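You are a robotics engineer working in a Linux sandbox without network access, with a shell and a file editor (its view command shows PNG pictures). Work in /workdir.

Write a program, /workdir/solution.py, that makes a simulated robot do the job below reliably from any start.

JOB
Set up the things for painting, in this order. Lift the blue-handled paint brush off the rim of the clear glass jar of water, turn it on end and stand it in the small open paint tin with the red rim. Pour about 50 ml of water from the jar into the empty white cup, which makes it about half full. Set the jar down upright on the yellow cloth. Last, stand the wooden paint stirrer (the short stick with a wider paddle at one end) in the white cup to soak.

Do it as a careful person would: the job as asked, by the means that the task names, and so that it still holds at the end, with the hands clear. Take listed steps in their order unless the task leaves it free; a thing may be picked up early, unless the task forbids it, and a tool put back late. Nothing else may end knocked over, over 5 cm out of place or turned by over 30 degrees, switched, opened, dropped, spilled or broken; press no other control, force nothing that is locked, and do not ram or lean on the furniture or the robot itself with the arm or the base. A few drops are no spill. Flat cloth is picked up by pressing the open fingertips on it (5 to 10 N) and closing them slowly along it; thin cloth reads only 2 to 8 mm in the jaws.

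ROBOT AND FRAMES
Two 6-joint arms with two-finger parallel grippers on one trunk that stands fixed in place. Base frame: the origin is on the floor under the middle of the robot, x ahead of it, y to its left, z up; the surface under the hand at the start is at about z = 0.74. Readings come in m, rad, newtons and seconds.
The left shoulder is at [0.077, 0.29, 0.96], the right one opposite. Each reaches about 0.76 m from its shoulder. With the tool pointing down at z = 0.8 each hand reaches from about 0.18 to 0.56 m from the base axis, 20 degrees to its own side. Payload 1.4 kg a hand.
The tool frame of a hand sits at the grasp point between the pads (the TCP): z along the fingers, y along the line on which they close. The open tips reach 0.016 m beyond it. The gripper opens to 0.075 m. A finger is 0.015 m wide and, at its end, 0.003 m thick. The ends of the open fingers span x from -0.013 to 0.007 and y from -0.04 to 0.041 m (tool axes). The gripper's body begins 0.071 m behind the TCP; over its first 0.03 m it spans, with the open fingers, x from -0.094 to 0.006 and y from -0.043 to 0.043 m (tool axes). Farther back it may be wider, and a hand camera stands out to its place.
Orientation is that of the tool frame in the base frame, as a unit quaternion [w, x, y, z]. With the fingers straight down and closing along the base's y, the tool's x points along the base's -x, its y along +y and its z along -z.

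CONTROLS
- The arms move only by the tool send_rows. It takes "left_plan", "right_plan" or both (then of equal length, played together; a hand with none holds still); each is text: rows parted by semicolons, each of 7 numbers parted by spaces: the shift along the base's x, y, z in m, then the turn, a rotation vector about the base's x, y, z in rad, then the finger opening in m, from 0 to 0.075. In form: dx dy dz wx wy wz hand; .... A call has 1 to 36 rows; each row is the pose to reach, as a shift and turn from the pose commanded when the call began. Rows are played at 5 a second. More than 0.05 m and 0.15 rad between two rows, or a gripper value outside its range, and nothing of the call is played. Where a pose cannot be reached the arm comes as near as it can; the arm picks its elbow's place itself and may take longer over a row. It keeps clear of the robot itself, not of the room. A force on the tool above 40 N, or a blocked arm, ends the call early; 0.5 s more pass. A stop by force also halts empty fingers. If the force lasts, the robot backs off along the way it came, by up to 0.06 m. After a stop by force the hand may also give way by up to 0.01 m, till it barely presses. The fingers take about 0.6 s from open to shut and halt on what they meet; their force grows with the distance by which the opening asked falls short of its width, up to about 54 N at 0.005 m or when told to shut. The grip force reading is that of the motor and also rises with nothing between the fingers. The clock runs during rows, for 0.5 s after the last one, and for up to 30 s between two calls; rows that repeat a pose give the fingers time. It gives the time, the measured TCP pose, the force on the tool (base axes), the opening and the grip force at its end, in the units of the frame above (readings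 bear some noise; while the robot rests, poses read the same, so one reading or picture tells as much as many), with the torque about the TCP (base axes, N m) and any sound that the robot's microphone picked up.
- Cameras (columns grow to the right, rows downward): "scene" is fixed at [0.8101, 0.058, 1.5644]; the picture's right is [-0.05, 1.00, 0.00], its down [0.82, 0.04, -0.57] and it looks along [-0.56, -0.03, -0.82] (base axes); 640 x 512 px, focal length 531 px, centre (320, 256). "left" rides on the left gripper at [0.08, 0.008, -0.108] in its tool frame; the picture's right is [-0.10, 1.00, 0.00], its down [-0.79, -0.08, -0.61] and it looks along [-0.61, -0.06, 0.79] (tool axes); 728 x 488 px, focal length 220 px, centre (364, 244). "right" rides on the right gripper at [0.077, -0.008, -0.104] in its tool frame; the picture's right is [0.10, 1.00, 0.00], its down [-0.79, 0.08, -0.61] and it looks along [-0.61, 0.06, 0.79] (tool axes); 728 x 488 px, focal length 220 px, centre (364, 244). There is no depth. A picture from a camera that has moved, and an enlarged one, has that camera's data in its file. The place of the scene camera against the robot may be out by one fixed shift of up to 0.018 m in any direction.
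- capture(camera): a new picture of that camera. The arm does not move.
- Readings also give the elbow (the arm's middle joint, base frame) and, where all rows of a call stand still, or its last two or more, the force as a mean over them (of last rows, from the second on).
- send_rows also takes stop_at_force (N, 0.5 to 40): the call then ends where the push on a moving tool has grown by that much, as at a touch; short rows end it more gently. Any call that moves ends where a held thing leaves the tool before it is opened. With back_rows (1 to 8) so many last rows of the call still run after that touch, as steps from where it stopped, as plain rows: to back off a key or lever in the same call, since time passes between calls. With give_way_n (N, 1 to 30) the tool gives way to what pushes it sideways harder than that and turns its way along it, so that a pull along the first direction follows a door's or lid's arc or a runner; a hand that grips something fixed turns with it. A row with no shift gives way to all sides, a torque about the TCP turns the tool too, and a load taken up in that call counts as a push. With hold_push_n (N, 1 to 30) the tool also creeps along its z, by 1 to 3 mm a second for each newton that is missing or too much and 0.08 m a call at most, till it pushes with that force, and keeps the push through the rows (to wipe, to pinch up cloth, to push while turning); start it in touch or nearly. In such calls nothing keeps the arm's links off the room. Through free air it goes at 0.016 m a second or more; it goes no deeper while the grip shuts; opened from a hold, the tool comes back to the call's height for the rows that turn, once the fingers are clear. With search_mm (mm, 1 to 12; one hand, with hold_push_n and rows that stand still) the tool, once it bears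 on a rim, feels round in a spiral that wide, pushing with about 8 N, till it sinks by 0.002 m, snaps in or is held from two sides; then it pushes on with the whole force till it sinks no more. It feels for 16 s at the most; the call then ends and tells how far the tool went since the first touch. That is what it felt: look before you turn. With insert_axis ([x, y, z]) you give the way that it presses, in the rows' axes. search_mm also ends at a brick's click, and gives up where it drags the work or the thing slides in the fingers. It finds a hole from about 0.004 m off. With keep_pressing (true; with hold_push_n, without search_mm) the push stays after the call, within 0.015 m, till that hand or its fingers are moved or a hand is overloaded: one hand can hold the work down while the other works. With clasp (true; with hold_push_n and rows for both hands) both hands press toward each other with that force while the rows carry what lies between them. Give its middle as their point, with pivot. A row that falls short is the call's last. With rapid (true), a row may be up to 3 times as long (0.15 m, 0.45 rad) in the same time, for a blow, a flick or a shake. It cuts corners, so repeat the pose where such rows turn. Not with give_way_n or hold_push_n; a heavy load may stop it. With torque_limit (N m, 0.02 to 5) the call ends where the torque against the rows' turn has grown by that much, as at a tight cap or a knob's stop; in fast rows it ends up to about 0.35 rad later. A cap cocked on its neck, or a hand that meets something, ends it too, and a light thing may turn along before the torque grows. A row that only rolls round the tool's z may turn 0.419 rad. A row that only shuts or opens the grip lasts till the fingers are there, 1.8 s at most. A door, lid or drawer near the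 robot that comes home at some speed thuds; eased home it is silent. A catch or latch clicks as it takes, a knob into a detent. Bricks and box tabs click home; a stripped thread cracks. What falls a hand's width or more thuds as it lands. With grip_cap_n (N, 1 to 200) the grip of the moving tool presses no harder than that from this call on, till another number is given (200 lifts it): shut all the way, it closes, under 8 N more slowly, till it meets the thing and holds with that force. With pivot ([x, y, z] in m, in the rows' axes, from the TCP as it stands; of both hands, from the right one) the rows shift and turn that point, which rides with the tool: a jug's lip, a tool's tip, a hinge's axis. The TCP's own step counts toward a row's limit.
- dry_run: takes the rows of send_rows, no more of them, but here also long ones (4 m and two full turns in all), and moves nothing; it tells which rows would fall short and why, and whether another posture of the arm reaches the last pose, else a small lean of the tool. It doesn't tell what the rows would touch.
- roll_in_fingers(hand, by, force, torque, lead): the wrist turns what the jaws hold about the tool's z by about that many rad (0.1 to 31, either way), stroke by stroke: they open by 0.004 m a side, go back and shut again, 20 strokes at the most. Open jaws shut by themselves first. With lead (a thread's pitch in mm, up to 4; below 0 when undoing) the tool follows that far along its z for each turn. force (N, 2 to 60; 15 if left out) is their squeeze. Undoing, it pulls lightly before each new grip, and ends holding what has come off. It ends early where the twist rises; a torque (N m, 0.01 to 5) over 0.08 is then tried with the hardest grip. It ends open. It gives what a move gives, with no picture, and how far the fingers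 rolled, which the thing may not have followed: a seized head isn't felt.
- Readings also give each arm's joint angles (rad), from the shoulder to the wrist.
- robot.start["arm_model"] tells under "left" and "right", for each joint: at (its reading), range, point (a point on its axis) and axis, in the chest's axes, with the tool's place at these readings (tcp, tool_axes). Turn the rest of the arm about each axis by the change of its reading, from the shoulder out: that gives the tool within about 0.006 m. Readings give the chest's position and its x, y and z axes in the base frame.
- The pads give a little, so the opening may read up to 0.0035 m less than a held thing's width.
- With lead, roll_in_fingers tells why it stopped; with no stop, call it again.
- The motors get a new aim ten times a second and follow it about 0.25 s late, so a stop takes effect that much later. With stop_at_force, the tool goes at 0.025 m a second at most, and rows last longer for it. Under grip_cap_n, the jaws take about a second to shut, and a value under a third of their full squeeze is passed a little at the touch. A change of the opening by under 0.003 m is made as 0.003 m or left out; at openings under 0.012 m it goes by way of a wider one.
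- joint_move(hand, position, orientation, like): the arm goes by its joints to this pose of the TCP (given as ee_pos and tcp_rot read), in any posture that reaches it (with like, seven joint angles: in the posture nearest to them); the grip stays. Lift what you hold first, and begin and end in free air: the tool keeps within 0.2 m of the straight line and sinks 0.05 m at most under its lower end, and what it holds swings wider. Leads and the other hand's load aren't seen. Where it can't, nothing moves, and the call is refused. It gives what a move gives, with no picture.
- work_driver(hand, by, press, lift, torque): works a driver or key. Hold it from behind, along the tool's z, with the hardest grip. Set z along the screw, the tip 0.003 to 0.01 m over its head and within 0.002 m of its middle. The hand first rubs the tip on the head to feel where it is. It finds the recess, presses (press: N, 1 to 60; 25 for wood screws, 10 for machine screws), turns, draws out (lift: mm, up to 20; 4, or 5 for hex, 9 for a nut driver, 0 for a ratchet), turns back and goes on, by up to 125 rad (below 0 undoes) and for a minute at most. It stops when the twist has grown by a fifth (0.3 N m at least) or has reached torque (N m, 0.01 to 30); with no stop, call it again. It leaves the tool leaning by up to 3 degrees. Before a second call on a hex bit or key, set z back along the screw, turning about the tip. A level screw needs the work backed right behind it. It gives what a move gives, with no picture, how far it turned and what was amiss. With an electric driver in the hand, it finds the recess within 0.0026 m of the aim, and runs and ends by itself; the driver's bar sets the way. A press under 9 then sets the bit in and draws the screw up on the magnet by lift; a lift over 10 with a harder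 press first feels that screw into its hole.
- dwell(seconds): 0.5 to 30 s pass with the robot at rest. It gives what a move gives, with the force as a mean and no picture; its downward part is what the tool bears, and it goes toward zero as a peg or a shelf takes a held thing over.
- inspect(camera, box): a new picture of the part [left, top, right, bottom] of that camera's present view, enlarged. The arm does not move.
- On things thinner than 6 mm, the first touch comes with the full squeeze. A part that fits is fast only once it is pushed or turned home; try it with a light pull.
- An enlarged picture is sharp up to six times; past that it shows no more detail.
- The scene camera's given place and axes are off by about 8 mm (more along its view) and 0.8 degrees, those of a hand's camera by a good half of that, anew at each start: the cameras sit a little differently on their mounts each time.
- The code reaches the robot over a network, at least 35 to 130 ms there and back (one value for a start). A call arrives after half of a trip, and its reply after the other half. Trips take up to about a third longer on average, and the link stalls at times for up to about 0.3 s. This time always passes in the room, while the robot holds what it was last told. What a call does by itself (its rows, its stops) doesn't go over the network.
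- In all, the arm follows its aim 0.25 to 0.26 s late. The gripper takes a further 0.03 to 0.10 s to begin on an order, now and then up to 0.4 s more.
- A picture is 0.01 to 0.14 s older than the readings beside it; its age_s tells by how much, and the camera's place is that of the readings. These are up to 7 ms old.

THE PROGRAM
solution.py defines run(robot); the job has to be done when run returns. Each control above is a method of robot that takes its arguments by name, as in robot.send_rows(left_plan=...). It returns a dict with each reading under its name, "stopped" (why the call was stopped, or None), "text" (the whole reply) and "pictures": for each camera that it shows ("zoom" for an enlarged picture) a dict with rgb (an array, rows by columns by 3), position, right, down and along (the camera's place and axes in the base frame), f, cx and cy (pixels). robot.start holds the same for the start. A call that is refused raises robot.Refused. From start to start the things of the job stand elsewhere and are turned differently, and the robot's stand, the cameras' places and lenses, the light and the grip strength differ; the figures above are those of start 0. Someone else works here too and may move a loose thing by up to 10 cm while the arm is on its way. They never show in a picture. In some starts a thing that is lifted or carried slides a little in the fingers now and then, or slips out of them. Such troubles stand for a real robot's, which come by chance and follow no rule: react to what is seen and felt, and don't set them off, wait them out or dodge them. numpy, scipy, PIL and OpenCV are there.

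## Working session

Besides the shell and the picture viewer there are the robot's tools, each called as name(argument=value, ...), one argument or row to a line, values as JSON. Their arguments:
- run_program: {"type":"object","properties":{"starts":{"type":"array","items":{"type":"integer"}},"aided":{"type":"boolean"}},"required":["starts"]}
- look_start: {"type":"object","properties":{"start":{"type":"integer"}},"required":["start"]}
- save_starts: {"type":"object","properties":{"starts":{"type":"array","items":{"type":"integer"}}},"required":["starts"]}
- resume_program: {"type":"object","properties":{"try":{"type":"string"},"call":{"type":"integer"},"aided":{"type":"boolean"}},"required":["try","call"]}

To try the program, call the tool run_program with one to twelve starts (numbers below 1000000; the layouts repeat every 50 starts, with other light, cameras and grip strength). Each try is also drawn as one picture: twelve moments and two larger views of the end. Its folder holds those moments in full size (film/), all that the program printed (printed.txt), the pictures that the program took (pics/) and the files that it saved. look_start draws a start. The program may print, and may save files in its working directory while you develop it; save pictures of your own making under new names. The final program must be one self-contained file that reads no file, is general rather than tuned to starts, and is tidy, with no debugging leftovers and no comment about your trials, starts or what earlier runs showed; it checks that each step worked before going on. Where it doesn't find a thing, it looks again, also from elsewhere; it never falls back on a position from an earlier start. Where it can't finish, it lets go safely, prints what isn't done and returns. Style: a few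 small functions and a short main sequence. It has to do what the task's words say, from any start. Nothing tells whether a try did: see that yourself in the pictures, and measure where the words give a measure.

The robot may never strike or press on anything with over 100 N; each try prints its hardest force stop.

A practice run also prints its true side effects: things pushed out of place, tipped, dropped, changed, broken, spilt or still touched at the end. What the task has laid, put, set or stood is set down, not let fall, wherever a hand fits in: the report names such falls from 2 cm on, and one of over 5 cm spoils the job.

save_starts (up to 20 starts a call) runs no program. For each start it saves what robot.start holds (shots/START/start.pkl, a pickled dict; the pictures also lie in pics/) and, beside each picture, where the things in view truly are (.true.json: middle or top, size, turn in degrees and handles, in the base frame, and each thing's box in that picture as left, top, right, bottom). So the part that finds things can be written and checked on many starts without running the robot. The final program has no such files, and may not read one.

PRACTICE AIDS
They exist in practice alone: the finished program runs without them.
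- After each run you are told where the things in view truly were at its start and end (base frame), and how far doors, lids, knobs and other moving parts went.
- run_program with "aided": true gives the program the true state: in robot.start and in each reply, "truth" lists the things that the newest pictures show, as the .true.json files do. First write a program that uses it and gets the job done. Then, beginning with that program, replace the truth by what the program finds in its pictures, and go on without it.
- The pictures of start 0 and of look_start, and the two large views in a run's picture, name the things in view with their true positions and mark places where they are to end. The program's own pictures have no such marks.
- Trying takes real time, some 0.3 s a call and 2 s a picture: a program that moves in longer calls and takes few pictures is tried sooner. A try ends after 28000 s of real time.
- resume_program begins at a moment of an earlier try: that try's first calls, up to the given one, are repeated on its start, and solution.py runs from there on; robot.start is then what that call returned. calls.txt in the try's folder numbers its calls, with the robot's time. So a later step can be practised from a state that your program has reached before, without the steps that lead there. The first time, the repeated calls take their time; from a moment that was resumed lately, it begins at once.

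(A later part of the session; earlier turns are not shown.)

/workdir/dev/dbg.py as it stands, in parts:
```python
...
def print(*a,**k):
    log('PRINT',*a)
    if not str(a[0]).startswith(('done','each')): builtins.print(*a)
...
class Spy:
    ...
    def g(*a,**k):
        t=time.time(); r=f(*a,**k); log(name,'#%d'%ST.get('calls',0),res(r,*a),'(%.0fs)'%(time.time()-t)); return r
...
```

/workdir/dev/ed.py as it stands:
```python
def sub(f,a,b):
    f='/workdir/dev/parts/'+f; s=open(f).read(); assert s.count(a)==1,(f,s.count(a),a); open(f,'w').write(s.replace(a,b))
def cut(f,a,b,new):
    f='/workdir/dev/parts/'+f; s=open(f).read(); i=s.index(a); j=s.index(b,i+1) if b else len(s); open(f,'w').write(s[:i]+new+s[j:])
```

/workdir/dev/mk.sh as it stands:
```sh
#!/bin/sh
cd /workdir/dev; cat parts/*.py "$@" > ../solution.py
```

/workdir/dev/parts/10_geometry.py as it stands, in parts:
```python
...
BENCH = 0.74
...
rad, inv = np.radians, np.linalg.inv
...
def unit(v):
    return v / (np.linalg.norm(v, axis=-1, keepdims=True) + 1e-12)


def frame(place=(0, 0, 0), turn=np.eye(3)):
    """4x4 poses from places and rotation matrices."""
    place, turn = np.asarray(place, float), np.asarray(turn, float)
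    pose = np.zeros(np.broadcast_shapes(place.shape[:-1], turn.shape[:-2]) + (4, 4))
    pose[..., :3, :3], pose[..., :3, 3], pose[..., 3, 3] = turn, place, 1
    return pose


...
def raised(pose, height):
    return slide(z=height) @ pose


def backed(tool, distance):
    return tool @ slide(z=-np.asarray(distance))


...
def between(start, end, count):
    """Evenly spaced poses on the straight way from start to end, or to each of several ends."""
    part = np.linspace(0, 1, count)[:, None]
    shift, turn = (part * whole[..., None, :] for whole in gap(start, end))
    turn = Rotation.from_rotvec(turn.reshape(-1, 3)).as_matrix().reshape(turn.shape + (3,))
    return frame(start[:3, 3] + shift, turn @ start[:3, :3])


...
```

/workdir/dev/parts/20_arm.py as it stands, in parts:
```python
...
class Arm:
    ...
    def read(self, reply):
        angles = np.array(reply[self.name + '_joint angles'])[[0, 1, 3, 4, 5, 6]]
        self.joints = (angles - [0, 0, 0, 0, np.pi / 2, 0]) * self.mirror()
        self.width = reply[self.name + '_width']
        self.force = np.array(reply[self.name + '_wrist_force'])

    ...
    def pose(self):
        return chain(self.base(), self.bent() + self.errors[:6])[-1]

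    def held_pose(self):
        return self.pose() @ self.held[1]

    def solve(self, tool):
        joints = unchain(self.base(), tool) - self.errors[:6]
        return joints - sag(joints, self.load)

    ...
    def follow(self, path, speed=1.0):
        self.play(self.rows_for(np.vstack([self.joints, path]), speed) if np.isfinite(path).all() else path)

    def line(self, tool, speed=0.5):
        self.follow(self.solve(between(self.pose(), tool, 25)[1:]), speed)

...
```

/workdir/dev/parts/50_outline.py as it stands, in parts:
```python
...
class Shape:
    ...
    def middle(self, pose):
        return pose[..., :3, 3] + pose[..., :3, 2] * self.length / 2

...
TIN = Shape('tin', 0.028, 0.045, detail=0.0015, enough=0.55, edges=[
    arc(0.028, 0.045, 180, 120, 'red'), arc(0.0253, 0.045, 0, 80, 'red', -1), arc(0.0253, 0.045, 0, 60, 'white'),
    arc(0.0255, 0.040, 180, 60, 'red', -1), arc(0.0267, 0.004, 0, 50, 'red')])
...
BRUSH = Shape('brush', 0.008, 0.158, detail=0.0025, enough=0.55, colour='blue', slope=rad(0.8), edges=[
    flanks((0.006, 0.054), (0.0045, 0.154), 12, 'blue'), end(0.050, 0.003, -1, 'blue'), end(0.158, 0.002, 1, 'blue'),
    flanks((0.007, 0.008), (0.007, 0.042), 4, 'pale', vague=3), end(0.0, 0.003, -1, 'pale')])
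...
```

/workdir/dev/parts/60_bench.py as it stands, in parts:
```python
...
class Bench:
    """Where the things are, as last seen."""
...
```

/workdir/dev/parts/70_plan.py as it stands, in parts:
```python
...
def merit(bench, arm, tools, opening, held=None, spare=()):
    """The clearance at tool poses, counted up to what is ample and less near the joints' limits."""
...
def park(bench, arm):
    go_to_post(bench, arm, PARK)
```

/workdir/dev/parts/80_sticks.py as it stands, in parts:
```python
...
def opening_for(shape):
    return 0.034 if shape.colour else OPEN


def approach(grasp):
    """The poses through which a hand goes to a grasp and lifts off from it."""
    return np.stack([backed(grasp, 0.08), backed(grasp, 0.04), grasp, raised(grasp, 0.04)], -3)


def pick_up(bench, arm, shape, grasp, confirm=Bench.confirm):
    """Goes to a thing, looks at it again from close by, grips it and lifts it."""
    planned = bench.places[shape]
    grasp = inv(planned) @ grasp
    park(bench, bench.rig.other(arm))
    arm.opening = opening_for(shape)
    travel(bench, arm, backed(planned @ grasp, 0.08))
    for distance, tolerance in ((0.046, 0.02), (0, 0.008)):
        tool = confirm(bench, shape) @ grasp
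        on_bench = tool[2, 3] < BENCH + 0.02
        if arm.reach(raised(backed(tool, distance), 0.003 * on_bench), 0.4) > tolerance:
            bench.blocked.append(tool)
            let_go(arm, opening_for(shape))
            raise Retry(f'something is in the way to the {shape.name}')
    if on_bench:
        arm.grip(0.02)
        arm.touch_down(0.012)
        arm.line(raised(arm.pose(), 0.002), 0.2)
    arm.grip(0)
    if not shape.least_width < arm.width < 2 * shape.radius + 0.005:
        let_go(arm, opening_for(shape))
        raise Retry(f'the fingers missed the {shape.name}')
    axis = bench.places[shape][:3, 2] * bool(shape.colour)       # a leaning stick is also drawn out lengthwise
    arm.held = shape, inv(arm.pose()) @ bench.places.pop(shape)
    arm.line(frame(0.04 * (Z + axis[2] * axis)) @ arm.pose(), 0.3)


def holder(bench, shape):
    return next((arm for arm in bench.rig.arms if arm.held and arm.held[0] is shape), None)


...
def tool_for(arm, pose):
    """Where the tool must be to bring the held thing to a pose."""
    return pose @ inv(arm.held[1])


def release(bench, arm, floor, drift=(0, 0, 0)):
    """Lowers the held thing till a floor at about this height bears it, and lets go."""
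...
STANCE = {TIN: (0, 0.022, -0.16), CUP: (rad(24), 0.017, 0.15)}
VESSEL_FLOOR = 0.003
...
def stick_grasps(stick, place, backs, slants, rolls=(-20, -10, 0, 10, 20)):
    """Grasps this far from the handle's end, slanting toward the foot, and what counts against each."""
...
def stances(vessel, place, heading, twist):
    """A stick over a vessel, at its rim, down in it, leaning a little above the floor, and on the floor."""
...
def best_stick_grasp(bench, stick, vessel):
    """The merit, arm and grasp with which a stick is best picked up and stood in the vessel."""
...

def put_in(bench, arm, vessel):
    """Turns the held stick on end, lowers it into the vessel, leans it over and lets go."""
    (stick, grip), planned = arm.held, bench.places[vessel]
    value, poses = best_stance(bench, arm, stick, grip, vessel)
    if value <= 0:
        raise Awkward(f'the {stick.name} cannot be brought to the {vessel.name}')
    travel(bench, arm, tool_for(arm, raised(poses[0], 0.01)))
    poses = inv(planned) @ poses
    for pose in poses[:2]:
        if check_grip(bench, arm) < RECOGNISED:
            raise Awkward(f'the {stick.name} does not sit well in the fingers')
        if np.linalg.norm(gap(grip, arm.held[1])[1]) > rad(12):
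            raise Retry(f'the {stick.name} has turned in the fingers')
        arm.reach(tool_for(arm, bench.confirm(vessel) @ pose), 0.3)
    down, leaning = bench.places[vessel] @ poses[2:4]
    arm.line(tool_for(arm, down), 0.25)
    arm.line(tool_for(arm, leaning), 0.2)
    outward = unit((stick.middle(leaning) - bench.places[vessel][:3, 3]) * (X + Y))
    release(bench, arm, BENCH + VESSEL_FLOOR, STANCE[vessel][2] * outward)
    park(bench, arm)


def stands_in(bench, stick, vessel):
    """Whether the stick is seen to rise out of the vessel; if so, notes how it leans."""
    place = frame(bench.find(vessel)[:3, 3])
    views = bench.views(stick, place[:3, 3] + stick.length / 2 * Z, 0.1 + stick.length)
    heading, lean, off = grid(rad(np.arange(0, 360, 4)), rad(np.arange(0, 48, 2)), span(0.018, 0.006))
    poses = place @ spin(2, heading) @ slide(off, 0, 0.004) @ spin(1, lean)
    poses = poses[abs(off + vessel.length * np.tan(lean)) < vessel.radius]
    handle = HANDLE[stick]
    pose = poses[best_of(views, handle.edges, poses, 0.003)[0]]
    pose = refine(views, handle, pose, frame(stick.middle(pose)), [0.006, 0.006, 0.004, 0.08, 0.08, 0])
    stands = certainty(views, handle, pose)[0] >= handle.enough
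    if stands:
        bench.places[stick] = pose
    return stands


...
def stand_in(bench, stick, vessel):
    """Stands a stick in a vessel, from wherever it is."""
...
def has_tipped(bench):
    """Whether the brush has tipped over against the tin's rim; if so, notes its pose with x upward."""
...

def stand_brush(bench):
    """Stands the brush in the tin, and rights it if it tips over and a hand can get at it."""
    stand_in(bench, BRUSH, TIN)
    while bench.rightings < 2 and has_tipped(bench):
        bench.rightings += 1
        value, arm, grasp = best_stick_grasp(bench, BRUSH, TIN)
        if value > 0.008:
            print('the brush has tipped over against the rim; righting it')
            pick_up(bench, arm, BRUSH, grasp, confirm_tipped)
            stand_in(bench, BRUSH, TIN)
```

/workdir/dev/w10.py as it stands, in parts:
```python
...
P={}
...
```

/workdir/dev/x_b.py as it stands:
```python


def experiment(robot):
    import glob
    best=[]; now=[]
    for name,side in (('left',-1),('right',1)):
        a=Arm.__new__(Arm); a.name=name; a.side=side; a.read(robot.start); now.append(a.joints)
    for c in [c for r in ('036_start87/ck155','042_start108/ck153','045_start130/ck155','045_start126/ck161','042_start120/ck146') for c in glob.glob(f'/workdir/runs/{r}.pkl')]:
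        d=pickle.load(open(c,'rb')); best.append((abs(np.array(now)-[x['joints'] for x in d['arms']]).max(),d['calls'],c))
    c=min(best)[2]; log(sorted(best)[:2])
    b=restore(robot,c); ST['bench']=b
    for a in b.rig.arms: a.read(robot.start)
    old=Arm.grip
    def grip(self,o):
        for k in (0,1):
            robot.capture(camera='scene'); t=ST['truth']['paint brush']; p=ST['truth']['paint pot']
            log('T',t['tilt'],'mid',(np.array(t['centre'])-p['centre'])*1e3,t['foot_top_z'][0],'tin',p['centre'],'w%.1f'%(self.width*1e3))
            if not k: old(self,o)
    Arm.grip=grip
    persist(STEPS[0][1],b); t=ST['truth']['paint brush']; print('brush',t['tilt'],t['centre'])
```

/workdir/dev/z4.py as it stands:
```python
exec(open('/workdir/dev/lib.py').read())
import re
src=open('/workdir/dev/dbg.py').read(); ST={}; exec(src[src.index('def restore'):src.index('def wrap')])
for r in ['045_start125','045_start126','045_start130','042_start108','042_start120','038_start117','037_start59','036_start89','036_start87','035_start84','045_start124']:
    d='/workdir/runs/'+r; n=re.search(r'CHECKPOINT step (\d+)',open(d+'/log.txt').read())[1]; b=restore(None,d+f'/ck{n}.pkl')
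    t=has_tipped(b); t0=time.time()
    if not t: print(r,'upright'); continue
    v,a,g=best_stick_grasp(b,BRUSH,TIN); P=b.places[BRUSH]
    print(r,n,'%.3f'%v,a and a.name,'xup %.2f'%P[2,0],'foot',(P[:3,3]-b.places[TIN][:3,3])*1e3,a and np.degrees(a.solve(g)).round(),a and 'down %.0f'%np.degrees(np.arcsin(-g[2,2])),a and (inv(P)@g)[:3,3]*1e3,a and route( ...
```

View /workdir/dev/m0.png

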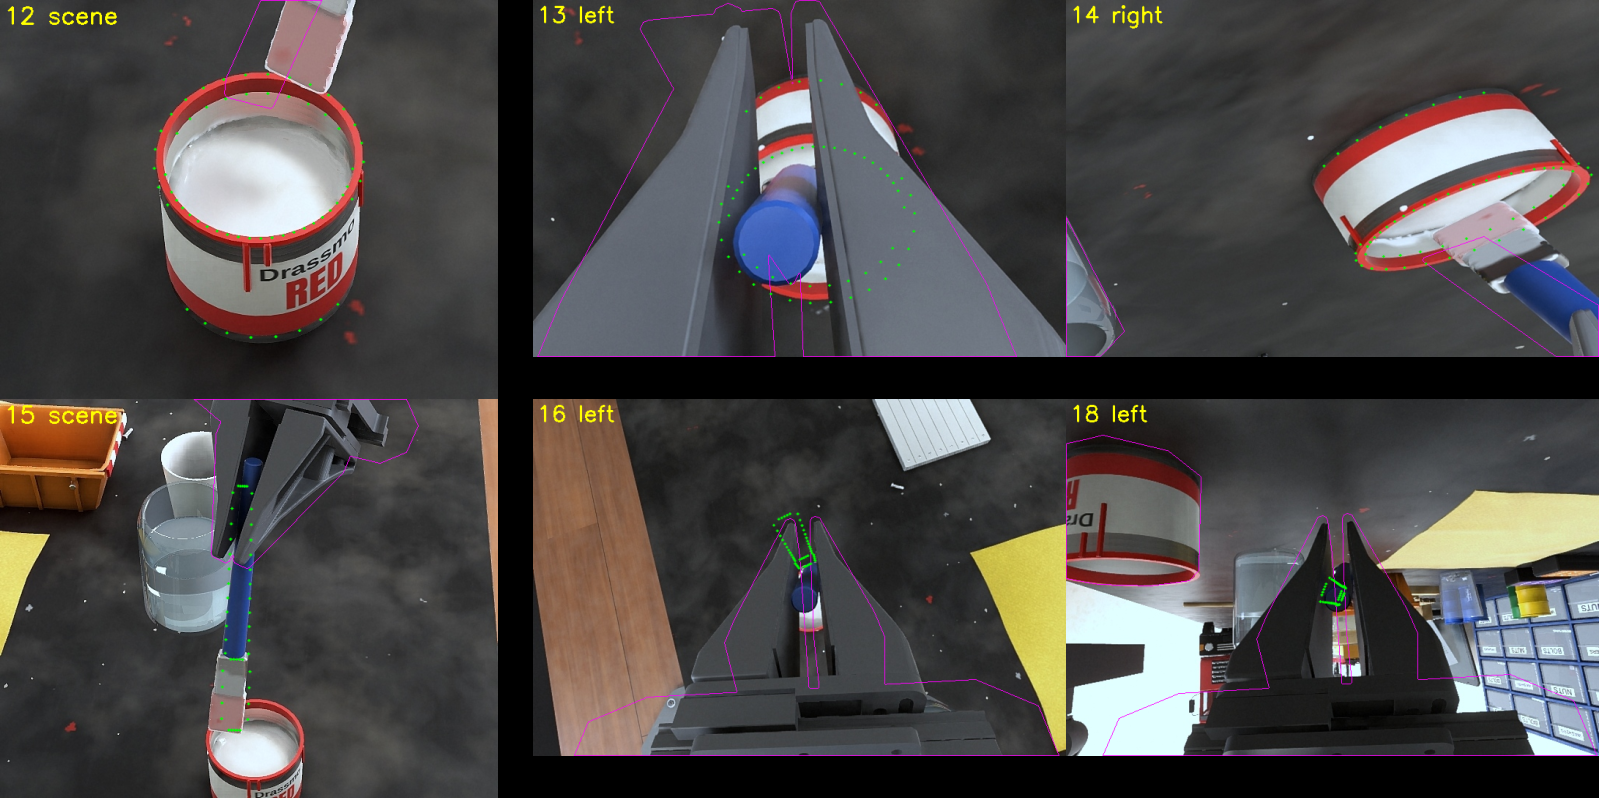

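```bash
cd /workdir/dev && python - <<'E'
from ed import *
sub('80_sticks.py','''def pick_up(bench, arm, shape, grasp, confirm=Bench.confirm):
    """Goes to a thing, looks at it again from close by, grips it and lifts it."""''','''def take_hold(bench, arm, shape, grasp, confirm=Bench.confirm):
    """Goes to a thing, looks at it again from close by and grips it."""''')
sub('80_sticks.py','''    axis = bench.places[shape][:3, 2] * bool(shape.colour)       # a leaning stick is also drawn out lengthwise
    arm.held = shape, inv(arm.pose()) @ bench.places.pop(shape)
    arm.line(frame(0.04 * (Z + axis[2] * axis)) @ arm.pose(), 0.3)
''','''    arm.held = shape, inv(arm.pose()) @ bench.places.pop(shape)


def pick_up(bench, arm, shape, grasp):
    take_hold(bench, arm, shape, grasp)
    arm.line(raised(arm.pose(), 0.04), 0.3)
''')
sub('80_sticks.py','''def put_in(bench, arm, vessel):
    """Turns the held stick on end, lowers it into the vessel, leans it over and lets go."""''','''def leave_in(bench, arm, vessel, down, leaning):
    """Takes the held stick through these two poses in the vessel, sets it on the floor and lets go."""
    outward = unit((arm.held[0].middle(leaning) - bench.places[vessel][:3, 3]) * (X + Y))
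    arm.follow(arm.solve(tool_for(arm, between(arm.held_pose(), down, 25)[1:])), 0.25)
    arm.line(tool_for(arm, leaning), 0.2)
    release(bench, arm, BENCH + VESSEL_FLOOR, STANCE[vessel][2] * outward)
    park(bench, arm)


def put_in(bench, arm, vessel):
    """Turns the held stick on end, lowers it into the vessel and leaves it there."""''')
cut('80_sticks.py',"    down, leaning = bench.places[vessel] @ poses[2:4]","\n\ndef stands_in","    leave_in(bench, arm, vessel, *bench.places[vessel] @ poses[2:4])\n")
cut('80_sticks.py',"def stand_brush(bench):",None,'''def righting(bench):
    """The poses in which the tipped brush is swung upright and set on the tin's floor."""
    x, y = bench.places[BRUSH][:2, 0]
    return stances(TIN, bench.places[TIN], np.arctan2(y, x), 0)[2:]


def best_righting_grasp(bench):
    """The merit, arm and grasp for that; best are jaws that close on the brush's flat sides, which aligns it."""
    place, poses = bench.places[BRUSH], righting(bench)
    grasps = stick_grasps(BRUSH, place, [0.024, 0.034], [10, 20, 30, 40, 50], np.arange(0, 360, 15))[0]
    swing = np.vstack([between(place, poses[0], 4), poses[1:]]) @ inv(place) @ grasps[:, None]
    tools = np.hstack([approach(grasps)[:, :2], swing, backed(swing[:, -1:], 0.07)])
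    values = np.array([merit(bench, arm, tools, opening_for(BRUSH), spare=[BRUSH]).min(1) for arm in bench.rig.arms])
    ranks = values + 0.006 * (values > 0.008) * abs(grasps[:, :3, 1] @ place[:3, 0])
    side, best = np.unravel_index(ranks.argmax(), ranks.shape)
    return values[side, best], bench.rig.arms[side], grasps[best]


def stand_brush(bench):
    """Stands the brush in the tin. If it tips over, it is righted where a hand can do so with the bristles in the tin."""
    stand_in(bench, BRUSH, TIN)
    while bench.rightings < 2 and has_tipped(bench):
        bench.rightings += 1
        value, arm, grasp = best_righting_grasp(bench)
        if value > 0.008:
            print('the brush has tipped over against the rim; righting it')
            take_hold(bench, arm, BRUSH, grasp, confirm_tipped)
            leave_in(bench, arm, TIN, *inv(bench.places[TIN]) @ righting(bench)[:2])
            stand_in(bench, BRUSH, TIN)


''')
sub('80_sticks.py','''def righting(bench):
    """The poses in which the tipped brush is swung upright and set on the tin's floor."""
    x, y = bench.places[BRUSH][:2, 0]
    return stances(TIN, bench.places[TIN], np.arctan2(y, x), 0)[2:]
''','''def righting(bench, place):
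    """The poses in which the brush, tipped over to this place, is swung upright and set on the tin's floor."""
    return stances(TIN, bench.places[TIN], np.arctan2(place[1, 0], place[0, 0]), 0)[2:]
''')
sub('80_sticks.py',"    place, poses = bench.places[BRUSH], righting(bench)\n","    place = bench.places[BRUSH]\n    poses = righting(bench, place)\n")
sub('80_sticks.py',"*inv(bench.places[TIN]) @ righting(bench)[:2])","*righting(bench, arm.held_pose())[:2])")
s=open('z4.py').read().replace("best_stick_grasp(b,BRUSH,TIN)","best_righting_grasp(b)").replace("a and (inv(P)@g)[:3,3]*1e3","'side %.2f'%abs(g[:3,1]@P[:3,0]),'slant %.0f'%np.degrees(np.arcsin(-g[:3,2]@P[:3,2])),np.degrees(a.solve(righting(b,P)[-1]@inv(P)@g)).round()").replace("'xup %.2f'%P[2,0],'foot',(P[:3,3]-b.places[TIN][:3,3])*1e3,","")
open('z4.py','w').write(s)
E
python z4.py; sed -n '/^def leave_in/,/^def stands_in/p' parts/80_sticks.py
```

```text
045_start125 152 0.025 left [ -7.  -7. 154.  -6.   5. -63.] down 52 side 0.87 slant 50 [-43.  18. 110.  44. -40. -82.] True 2s
045_start126 161 0.025 left [ -1.  10. 149. -23.  35. -27.] down 35 side 1.00 slant 50 [-41.   9. 126.  14. -21. -29.] True 1s
045_start130 155 0.025 left [ 13.  10. 149. -31.  28. -30.] down 35 side 1.00 slant 50 [-23.  12. 121.  12. -25. -30.] True 1s
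042_start108 153 0.025 left [-34.  -3. 156. -16. -20.  36.] down 43 side 0.97 slant 50 [  9.   6. 126.  22.  36.  49.] True 1s
042_start120 146 0.025 right [ 69.  52.  70.  16.  12. -19.] down 44 side 0.50 slant 10 [ 56.  35. 128. -61.  -9.  -4.] True 1s
038_start117 160 0.025 left [ -6.   7. 147. -19.  14. -45.] down 43 side 0.97 slant 50 [-39.  21. 107.  31. -33. -51.] True 1s
037_start59 147 -0.004 left [-47.  54. 116.  74. -53. -10.] down 15 side 0.71 slant 50 [-20.  22. 123.  54. -37.  56.] False 1s
036_start89 150 0.025 left [-38.  -3. 150.   1. -20.  40.] down 52 side 0.87 slant 50 [  8.   5. 127.  32.  37.  62.] True 1s
036_start87 155 0.025 right [ 31.  11. 144. -21.  -3.  58.] down 43 side 0.97 slant 50 [58. 32. 90. 40. 38. 63.] True 2s
035_start84 145 0.025 left [-25.  13. 143. -18. -39.  19.] down 35 side 1.00 slant 50 [ 15.   5. 129.   8.  18.  22.] True 1s
045_start124 upright
def leave_in(bench, arm, vessel, down, leaning):
    """Takes the held stick through these two poses in the vessel, sets it on the floor and lets go."""
    outward = unit((arm.held[0].middle(leaning) - bench.places[vessel][:3, 3]) * (X + Y))
    arm.follow(arm.solve(tool_for(arm, between(arm.held_pose(), down, 25)[1:])), 0.25)
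    arm.line(tool_for(arm, leaning), 0.2)
    release(bench, arm, BENCH + VESSEL_FLOOR, STANCE[vessel][2] * outward)
    park(bench, arm)


def put_in(bench, arm, vessel):
    """Turns the held stick on end, lowers it into the vessel and leaves it there."""
    (stick, grip), planned = arm.held, bench.places[vessel]
    value, poses = best_stance(bench, arm, stick, grip, vessel)
    if value <= 0:
        raise Awkward(f'the {stick.name} cannot be brought to the {vessel.name}')
    travel(bench, arm, tool_for(arm, raised(poses[0], 0.01)))
    poses = inv(planned) @ poses
    for pose in poses[:2]:
        if check_grip(bench, arm) < RECOGNISED:
            raise Awkward(f'the {stick.name} does not sit well in the fingers')
        if np.linalg.norm(gap(grip, arm.held[1])[1]) > rad(12):
            raise Retry(f'the {stick.name} has turned in the fingers')
        arm.reach(tool_for(arm, bench.confirm(vessel) @ pose), 0.3)
    leave_in(bench, arm, vessel, *bench.places[vessel] @ poses[2:4])


def stands_in(bench, stick, vessel):
```

```bash
cd /workdir/dev && ./mk.sh dbg.py x_b.py
```

```text
(no output)
```

resume_program(
  try="045_start130",
  call=155,
  aided=true,
)

```text
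start 130: the program ran to its end; ended at 244 s after 41 calls; force stops 0; side effects: none; picture: runs/057_start130/film.png
truly, at the start (base frame, m): paint brush middle [0.456, 0.071, 0.83], turned -90.0 degrees; paint pot middle [0.449, 0.224, 0.763], turned -157.0 degrees; water jar middle [0.455, 0.07, 0.782], turned -90.0 degrees; mixing cup middle [0.47, -0.12, 0.77], turned -176.0 degrees; yellow duster middle [0.673, 0.106, 0.74], its own corners [[0.573, 0.21, 0.741], [0.567, 0.012, 0.741], [0.766, 0.006, 0.742], [0.772, 0.203, 0.741]], 100% lying open; paint stirrer middle [0.319, -0.163, 0.744], turned 169.0 degrees; stray screw middle [0.532, -0.107, 0.742], turned -106.0 degrees; model skip middle [0.58, -0.045, 0.763], turned 0.0 degrees; spare wheel middle [0.57, -0.295, 0.751], turned -90.0 degrees; model timber middle [0.635, -0.188, 0.747], turned -85.0 degrees; model timber middle [0.65, -0.21, 0.747], turned -86.0 degrees; model timber middle [0.66, -0.125, 0.747], turned -104.0 degrees
truly, at the end (base frame, m): paint brush middle [0.458, 0.201, 0.823], turned 151.0 degrees; paint pot middle [0.45, 0.217, 0.763], turned -153.0 degrees; water jar middle [0.455, 0.07, 0.782], turned -90.0 degrees; mixing cup middle [0.47, -0.12, 0.77], turned -176.0 degrees; yellow duster middle [0.673, 0.106, 0.74], its own corners [[0.573, 0.21, 0.741], [0.567, 0.012, 0.741], [0.766, 0.006, 0.742], [0.772, 0.203, 0.741]], 100% lying open; paint stirrer middle [0.319, -0.163, 0.744], turned 169.0 degrees; near cab door middle [0.275, -0.595, 0.899], turned to 0.0 degrees (shut 0.0, open 80.0); far cab door middle [0.449, -0.595, 0.899], turned to 0.0 degrees (shut 0.0, open 80.0); model truck middle [0.362, -0.807, 0.885], turned -90.0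 degrees; truck front wheels middle [0.362, -0.615, 0.783], turned to -0.0 degrees (shut 0.0, open 360.0); stray screw middle [0.53, 0.305, 0.742], turned -35.0 degrees
truly, parts that move: near cab door turns from 0 (shut) to 80 (open) degrees: 0 at the start, 0 to 0 on the way, 0 at the end; far cab door turns from 0 (shut) to 80 (open) degrees: 0 at the start, 0 to 0 on the way, 0 at the end; truck front wheels turns from 0 (shut) to 360 (open) degrees: -0 at the start, -0 to -0 on the way, -0 at the end
the brush has tipped over against the rim; righting it
brush 90 [0.458, 0.201, 0.823]
```

resume_program(
  try="036_start87",
  call=155,
  aided=true,
)

```text
start 87: the program ran to its end; ended at 260 s after 42 calls; force stops 0; side effects: none; picture: runs/058_start87/film.png
truly, at the start (base frame, m): paint brush middle [0.52, -0.016, 0.83], turned -45.0 degrees; paint pot middle [0.361, 0.014, 0.763], turned 86.0 degrees; water jar middle [0.52, -0.017, 0.782], turned -45.0 degrees; mixing cup middle [0.593, -0.078, 0.77], turned -70.0 degrees; yellow duster middle [0.648, 0.162, 0.74], its own corners [[0.504, 0.165, 0.741], [0.64, 0.021, 0.741], [0.785, 0.157, 0.742], [0.649, 0.301, 0.741]], 100% lying open; paint stirrer middle [0.604, -0.239, 0.744], turned -100.0 degrees; spare floor panel middle [0.385, 0.315, 0.744], turned -45.0 degrees; loading ramp middle [0.207, 0.458, 0.746], turned -45.0 degrees
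truly, at the end (base frame, m): paint brush middle [0.361, 0.039, 0.823], turned 178.0 degrees; paint pot middle [0.359, 0.022, 0.763], turned 88.0 degrees; water jar middle [0.52, -0.017, 0.782], turned -45.0 degrees; mixing cup middle [0.593, -0.078, 0.77], turned -70.0 degrees; yellow duster middle [0.648, 0.162, 0.74], its own corners [[0.504, 0.165, 0.741], [0.64, 0.021, 0.741], [0.785, 0.157, 0.742], [0.649, 0.301, 0.741]], 100% lying open; paint stirrer middle [0.604, -0.239, 0.744], turned -100.0 degrees; stray screw middle [0.262, 0.323, 0.742], turned -66.0 degrees; spare floor panel middle [0.385, 0.315, 0.744], turned -45.0 degrees; loading ramp middle [0.207, 0.458, 0.746], turned -45.0 degrees; plywood bracket blank middle [0.332, 0.481, 0.742], turned -58.0 degrees; stray screw middle [0.407, 0.202, 0.742], turned 10.0 degrees; sanding block middle [0.435, 0.456, 0.753], turned 43.0 degrees; red bracket blank middle [0.307, 0.559, 0.742], turned -21.0 degrees; white bracket blank middle [0.23, 0.583, 0.742], turned -45.0 degrees; drill switch middle [0.418, 0.552, 0.754], turned to -0.0 degrees (shut 0.0, open 24.0); drill chuck middle [0.437, 0.649, 0.861], turned to 0.0 degrees (shut 0.0, open 360.0)
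truly, parts that move: drill switch turns from 0 (shut) to 24 (open) degrees: -0 at the start, -0 to -0 on the way, -0 at the end; drill chuck turns from 0 (shut) to 360 (open) degrees: 0 at the start, 0 to 0 on the way, 0 at the end; drill feed handle slides from 0 (shut) to 30 (open) mm: -0 at the start, -0 to -0 on the way, -0 at the end
the brush has tipped over against the rim; righting it
brush 90 [0.359, 0.039, 0.823]
```

resume_program(
  try="042_start108",
  call=153,
  aided=true,
)

```text
start 108: the program ran to its end; ended at 274 s after 42 calls; force stops 0; side effects: none; picture: runs/059_start108/film.png
truly, at the start (base frame, m): paint brush middle [0.456, 0.121, 0.83], turned -90.0 degrees; paint pot middle [0.393, 0.256, 0.763], turned -140.0 degrees; water jar middle [0.455, 0.12, 0.782], turned -90.0 degrees; mixing cup middle [0.459, 0.035, 0.77], turned 131.0 degrees; yellow duster middle [0.673, 0.156, 0.74], its own corners [[0.573, 0.26, 0.741], [0.567, 0.062, 0.741], [0.766, 0.056, 0.742], [0.772, 0.253, 0.741]], 100% lying open; paint stirrer middle [0.373, -0.167, 0.744], turned -19.0 degrees; model skip middle [0.58, 0.005, 0.763], turned 0.0 degrees; spare wheel middle [0.57, -0.245, 0.751], turned -90.0 degrees
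truly, at the end (base frame, m): paint brush middle [0.41, 0.279, 0.823], turned -117.0 degrees; paint pot middle [0.401, 0.263, 0.763], turned -143.0 degrees; water jar middle [0.455, 0.12, 0.782], turned -90.0 degrees; mixing cup middle [0.459, 0.035, 0.77], turned 131.0 degrees; yellow duster middle [0.673, 0.156, 0.74], its own corners [[0.573, 0.26, 0.741], [0.567, 0.062, 0.741], [0.766, 0.056, 0.742], [0.772, 0.253, 0.741]], 100% lying open; paint stirrer middle [0.373, -0.167, 0.744], turned -19.0 degrees; near cab door middle [0.275, -0.545, 0.899], turned to 0.0 degrees (shut 0.0, open 80.0); far cab door middle [0.449, -0.545, 0.899], turned to 0.0 degrees (shut 0.0, open 80.0); model truck middle [0.362, -0.757, 0.885], turned -90.0 degrees; truck front wheels middle [0.362, -0.565, 0.783], turned to -0.0 degrees (shut 0.0, open 360.0); stray screw middle [0.53, 0.355, 0.742], turned -35.0 degrees
truly, parts that move: near cab door turns from 0 (shut) to 80 (open) degrees: 0 at the start, 0 to 0 on the way, 0 at the end; far cab door turns from 0 (shut) to 80 (open) degrees: 0 at the start, 0 to 0 on the way, 0 at the end; truck front wheels turns from 0 (shut) to 360 (open) degrees: -0 at the start, -0 to -0 on the way, -0 at the end
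the brush has tipped over against the rim; righting it
brush 90 [0.41, 0.279, 0.823]
```

```bash
cd /workdir/runs && for d in 05[789]*; do echo $d; grep -E "^\S+ (T |PRINT|touch_down|STOPPED|SOUND|reach|SHORT|fit brush)" $d/log.txt | sed -E 's/\(\([0-9.e-]*\),//' | cut -c1-120 ; done
```

```text
057_start130
0 fit brush v3 0.97/2.9 (s97/10 l98/10 r94/9) d [-3.5 -2.6 -1.5] 4 tilt 39 err [-13.4 3.7 -1.3] 132 0.742
0 PRINT the brush has tipped over against the rim; righting it
210 fit brush v6 0.96/2.9 (s96/10 l97/10 r92/9) d [-7.6 1. -3. ] 4 tilt 40 err [-14.5 2.4 -1. ] 132 0.742
213 reach #167  'left', ([-0.7, -1.3, -0.9]), 'w34.3', ([-2.5, -2.3, 0. ])) (5s)
213 fit brush v9 0.96/2.9 (s96/10 l98/10 r92/9) d [-8. 1.5 -2.9] 4 tilt 40 err [-14.6 2.1 -0.8] 132 0.742
216 reach #171  'left', ([0. , 1.7, -0.1]), 'w34.3', ([-4.6, -0.4, 1.2])) (3s)
216 T 132 mid [-9. 33. 42.] 0.742 tin [0.45, 0.217, 0.763] w34.3
218 T 132 mid [-9. 33. 43.] 0.742 tin [0.45, 0.217, 0.763] w8.5
233 touch_down #182 (True, ([445. , 202.1, 744.3]), ([-0.3, 0.3, 3.4])) (41s)
233 T 90 mid [ 7. -16. 60.] 0.744 tin [0.45, 0.217, 0.763] w8.5
235 T 90 mid [ 8. -16. 60.] 0.744 tin [0.45, 0.217, 0.763] w16.7
235 T 90 mid [ 8. -16. 60.] 0.744 tin [0.45, 0.217, 0.763] w16.7
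237 T 90 mid [ 8. -16. 60.] 0.744 tin [0.45, 0.217, 0.763] w33.7
242 fit brush v15 0.99/3.0 (s99/10 l99/10 r99/10) d [5.3 -6.9 1.7] 4 tilt 2 err [-10. 1.5 1.7] 90 0.744
242 PRINT brush 90 [0.458, 0.201, 0.823]
058_start87
0 fit brush v3 0.96/3.0 (s94/10 l99/10 r98/10) d [1.2 -5. 5.4] 2 tilt 44 err [-5.1 -0.8 -1.1] 44 0.748
0 PRINT the brush has tipped over against the rim; righting it
221 fit brush v6 0.98/3.0 (s97/10 l99/10 r99/10) d [2.8 8.1 8.9] 5 tilt 47 err [-4.3 0.7 1.5] 44 0.748
224 reach #166  'right', ([0.4, -0.8, -0.6]), 'w33.8', ([-2.5, -1.3, 0.6])) (3s)
224 fit brush v9 0.98/3.0 (s99/10 l98/10 r98/10) d [-1.1 7.7 7.9] 5 tilt 47 err [-5.8 0.2 1.5] 44 0.748
229 reach #172  'right', ([-0.8, -0.2, -0. ]), 'w33.8', ([-1.3, -0.3, 1.6])) (8s)
229 T 44 mid [ 4. -38. 44.] 0.748 tin [0.362, 0.018, 0.763] w33.8
231 T 47 mid [ 3. -36. 44.] 0.745 tin [0.361, 0.014, 0.763] w8.5
247 touch_down #183 (True, ([356.3, 36.5, 745.3]), ([2.6, 6.9, 4.6])) (40s)
247 T 90 mid [1. 17. 60.] 0.744 tin [0.359, 0.022, 0.763] w8.5
250 T 90 mid [-2. 17. 60.] 0.744 tin [0.359, 0.022, 0.763] w16.6
250 T 90 mid [2. 17. 60.] 0.744 tin [0.359, 0.022, 0.763] w16.6
251 T 90 mid [-2. 18. 60.] 0.744 tin [0.359, 0.022, 0.763] w33.6
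258 fit brush v15 0.98/3.0 (s98/10 l99/10 r99/10) d [-0.7 1.6 4.5] 1 tilt 1 err [-5.4 3.6 4.5] 90 0.744
258 PRINT brush 90 [0.359, 0.039, 0.823]
059_start108
0 fit brush v3 0.98/3.0 (s99/10 l99/10 r91/10) d [2. 5.6 4.7] 5 tilt 44 err [-1.1 1. -0.9] 134 0.745
0 PRINT the brush has tipped over against the rim; righting it
236 fit brush v6 0.97/3.0 (s99/10 l99/10 r88/10) d [1. 4.8 5.5] 3 tilt 45 err [-1.6 1.7 0.6] 134 0.745
239 reach #165  'left', ([1. , 0.4, 0.8]), 'w33.6', ([1.4, -1.3, -0.6])) (4s)
239 fit brush v9 0.95/3.0 (s97/10 l97/10 r82/10) d [-2.8 9.4 6.7] 5 tilt 46 err [-3.1 3.7 1.9] 134 0.745
243 reach #170  'left', ([-0.6, 1.1, -0.9]), 'w33.6', ([-2.9, 1. , -0.3])) (5s)
243 T 134 mid [-20. -29. 43.] 0.745 tin [0.399, 0.26, 0.763] w33.6
246 T 133 mid [-20. -29. 43.] 0.744 tin [0.399, 0.26, 0.763] w8.4
262 touch_down #181 (True, ([407.4, 277.3, 743.9]), ([1.4, 0.8, 4.7])) (10s)
262 T 90 mid [10. 15. 60.] 0.744 tin [0.401, 0.263, 0.763] w8.4
264 T 90 mid [9. 16. 60.] 0.744 tin [0.401, 0.263, 0.763] w16.4
264 T 90 mid [9. 16. 60.] 0.744 tin [0.401, 0.263, 0.763] w16.4
266 T 90 mid [9. 16. 60.] 0.744 tin [0.401, 0.263, 0.763] w34.3
272 fit brush v15 0.99/2.5 (s99/10 l99/10 r99/5) d [-2.3 9. 0.6] 3 tilt 3 err [-2.3 2.8 0.5] 90 0.744
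272 PRINT brush 90 [0.41, 0.279, 0.823]
```

```bash
cd /workdir/dev && cp -r parts parts_bak8 && ./mk.sh dbg.py
```

```text
(no output)
```

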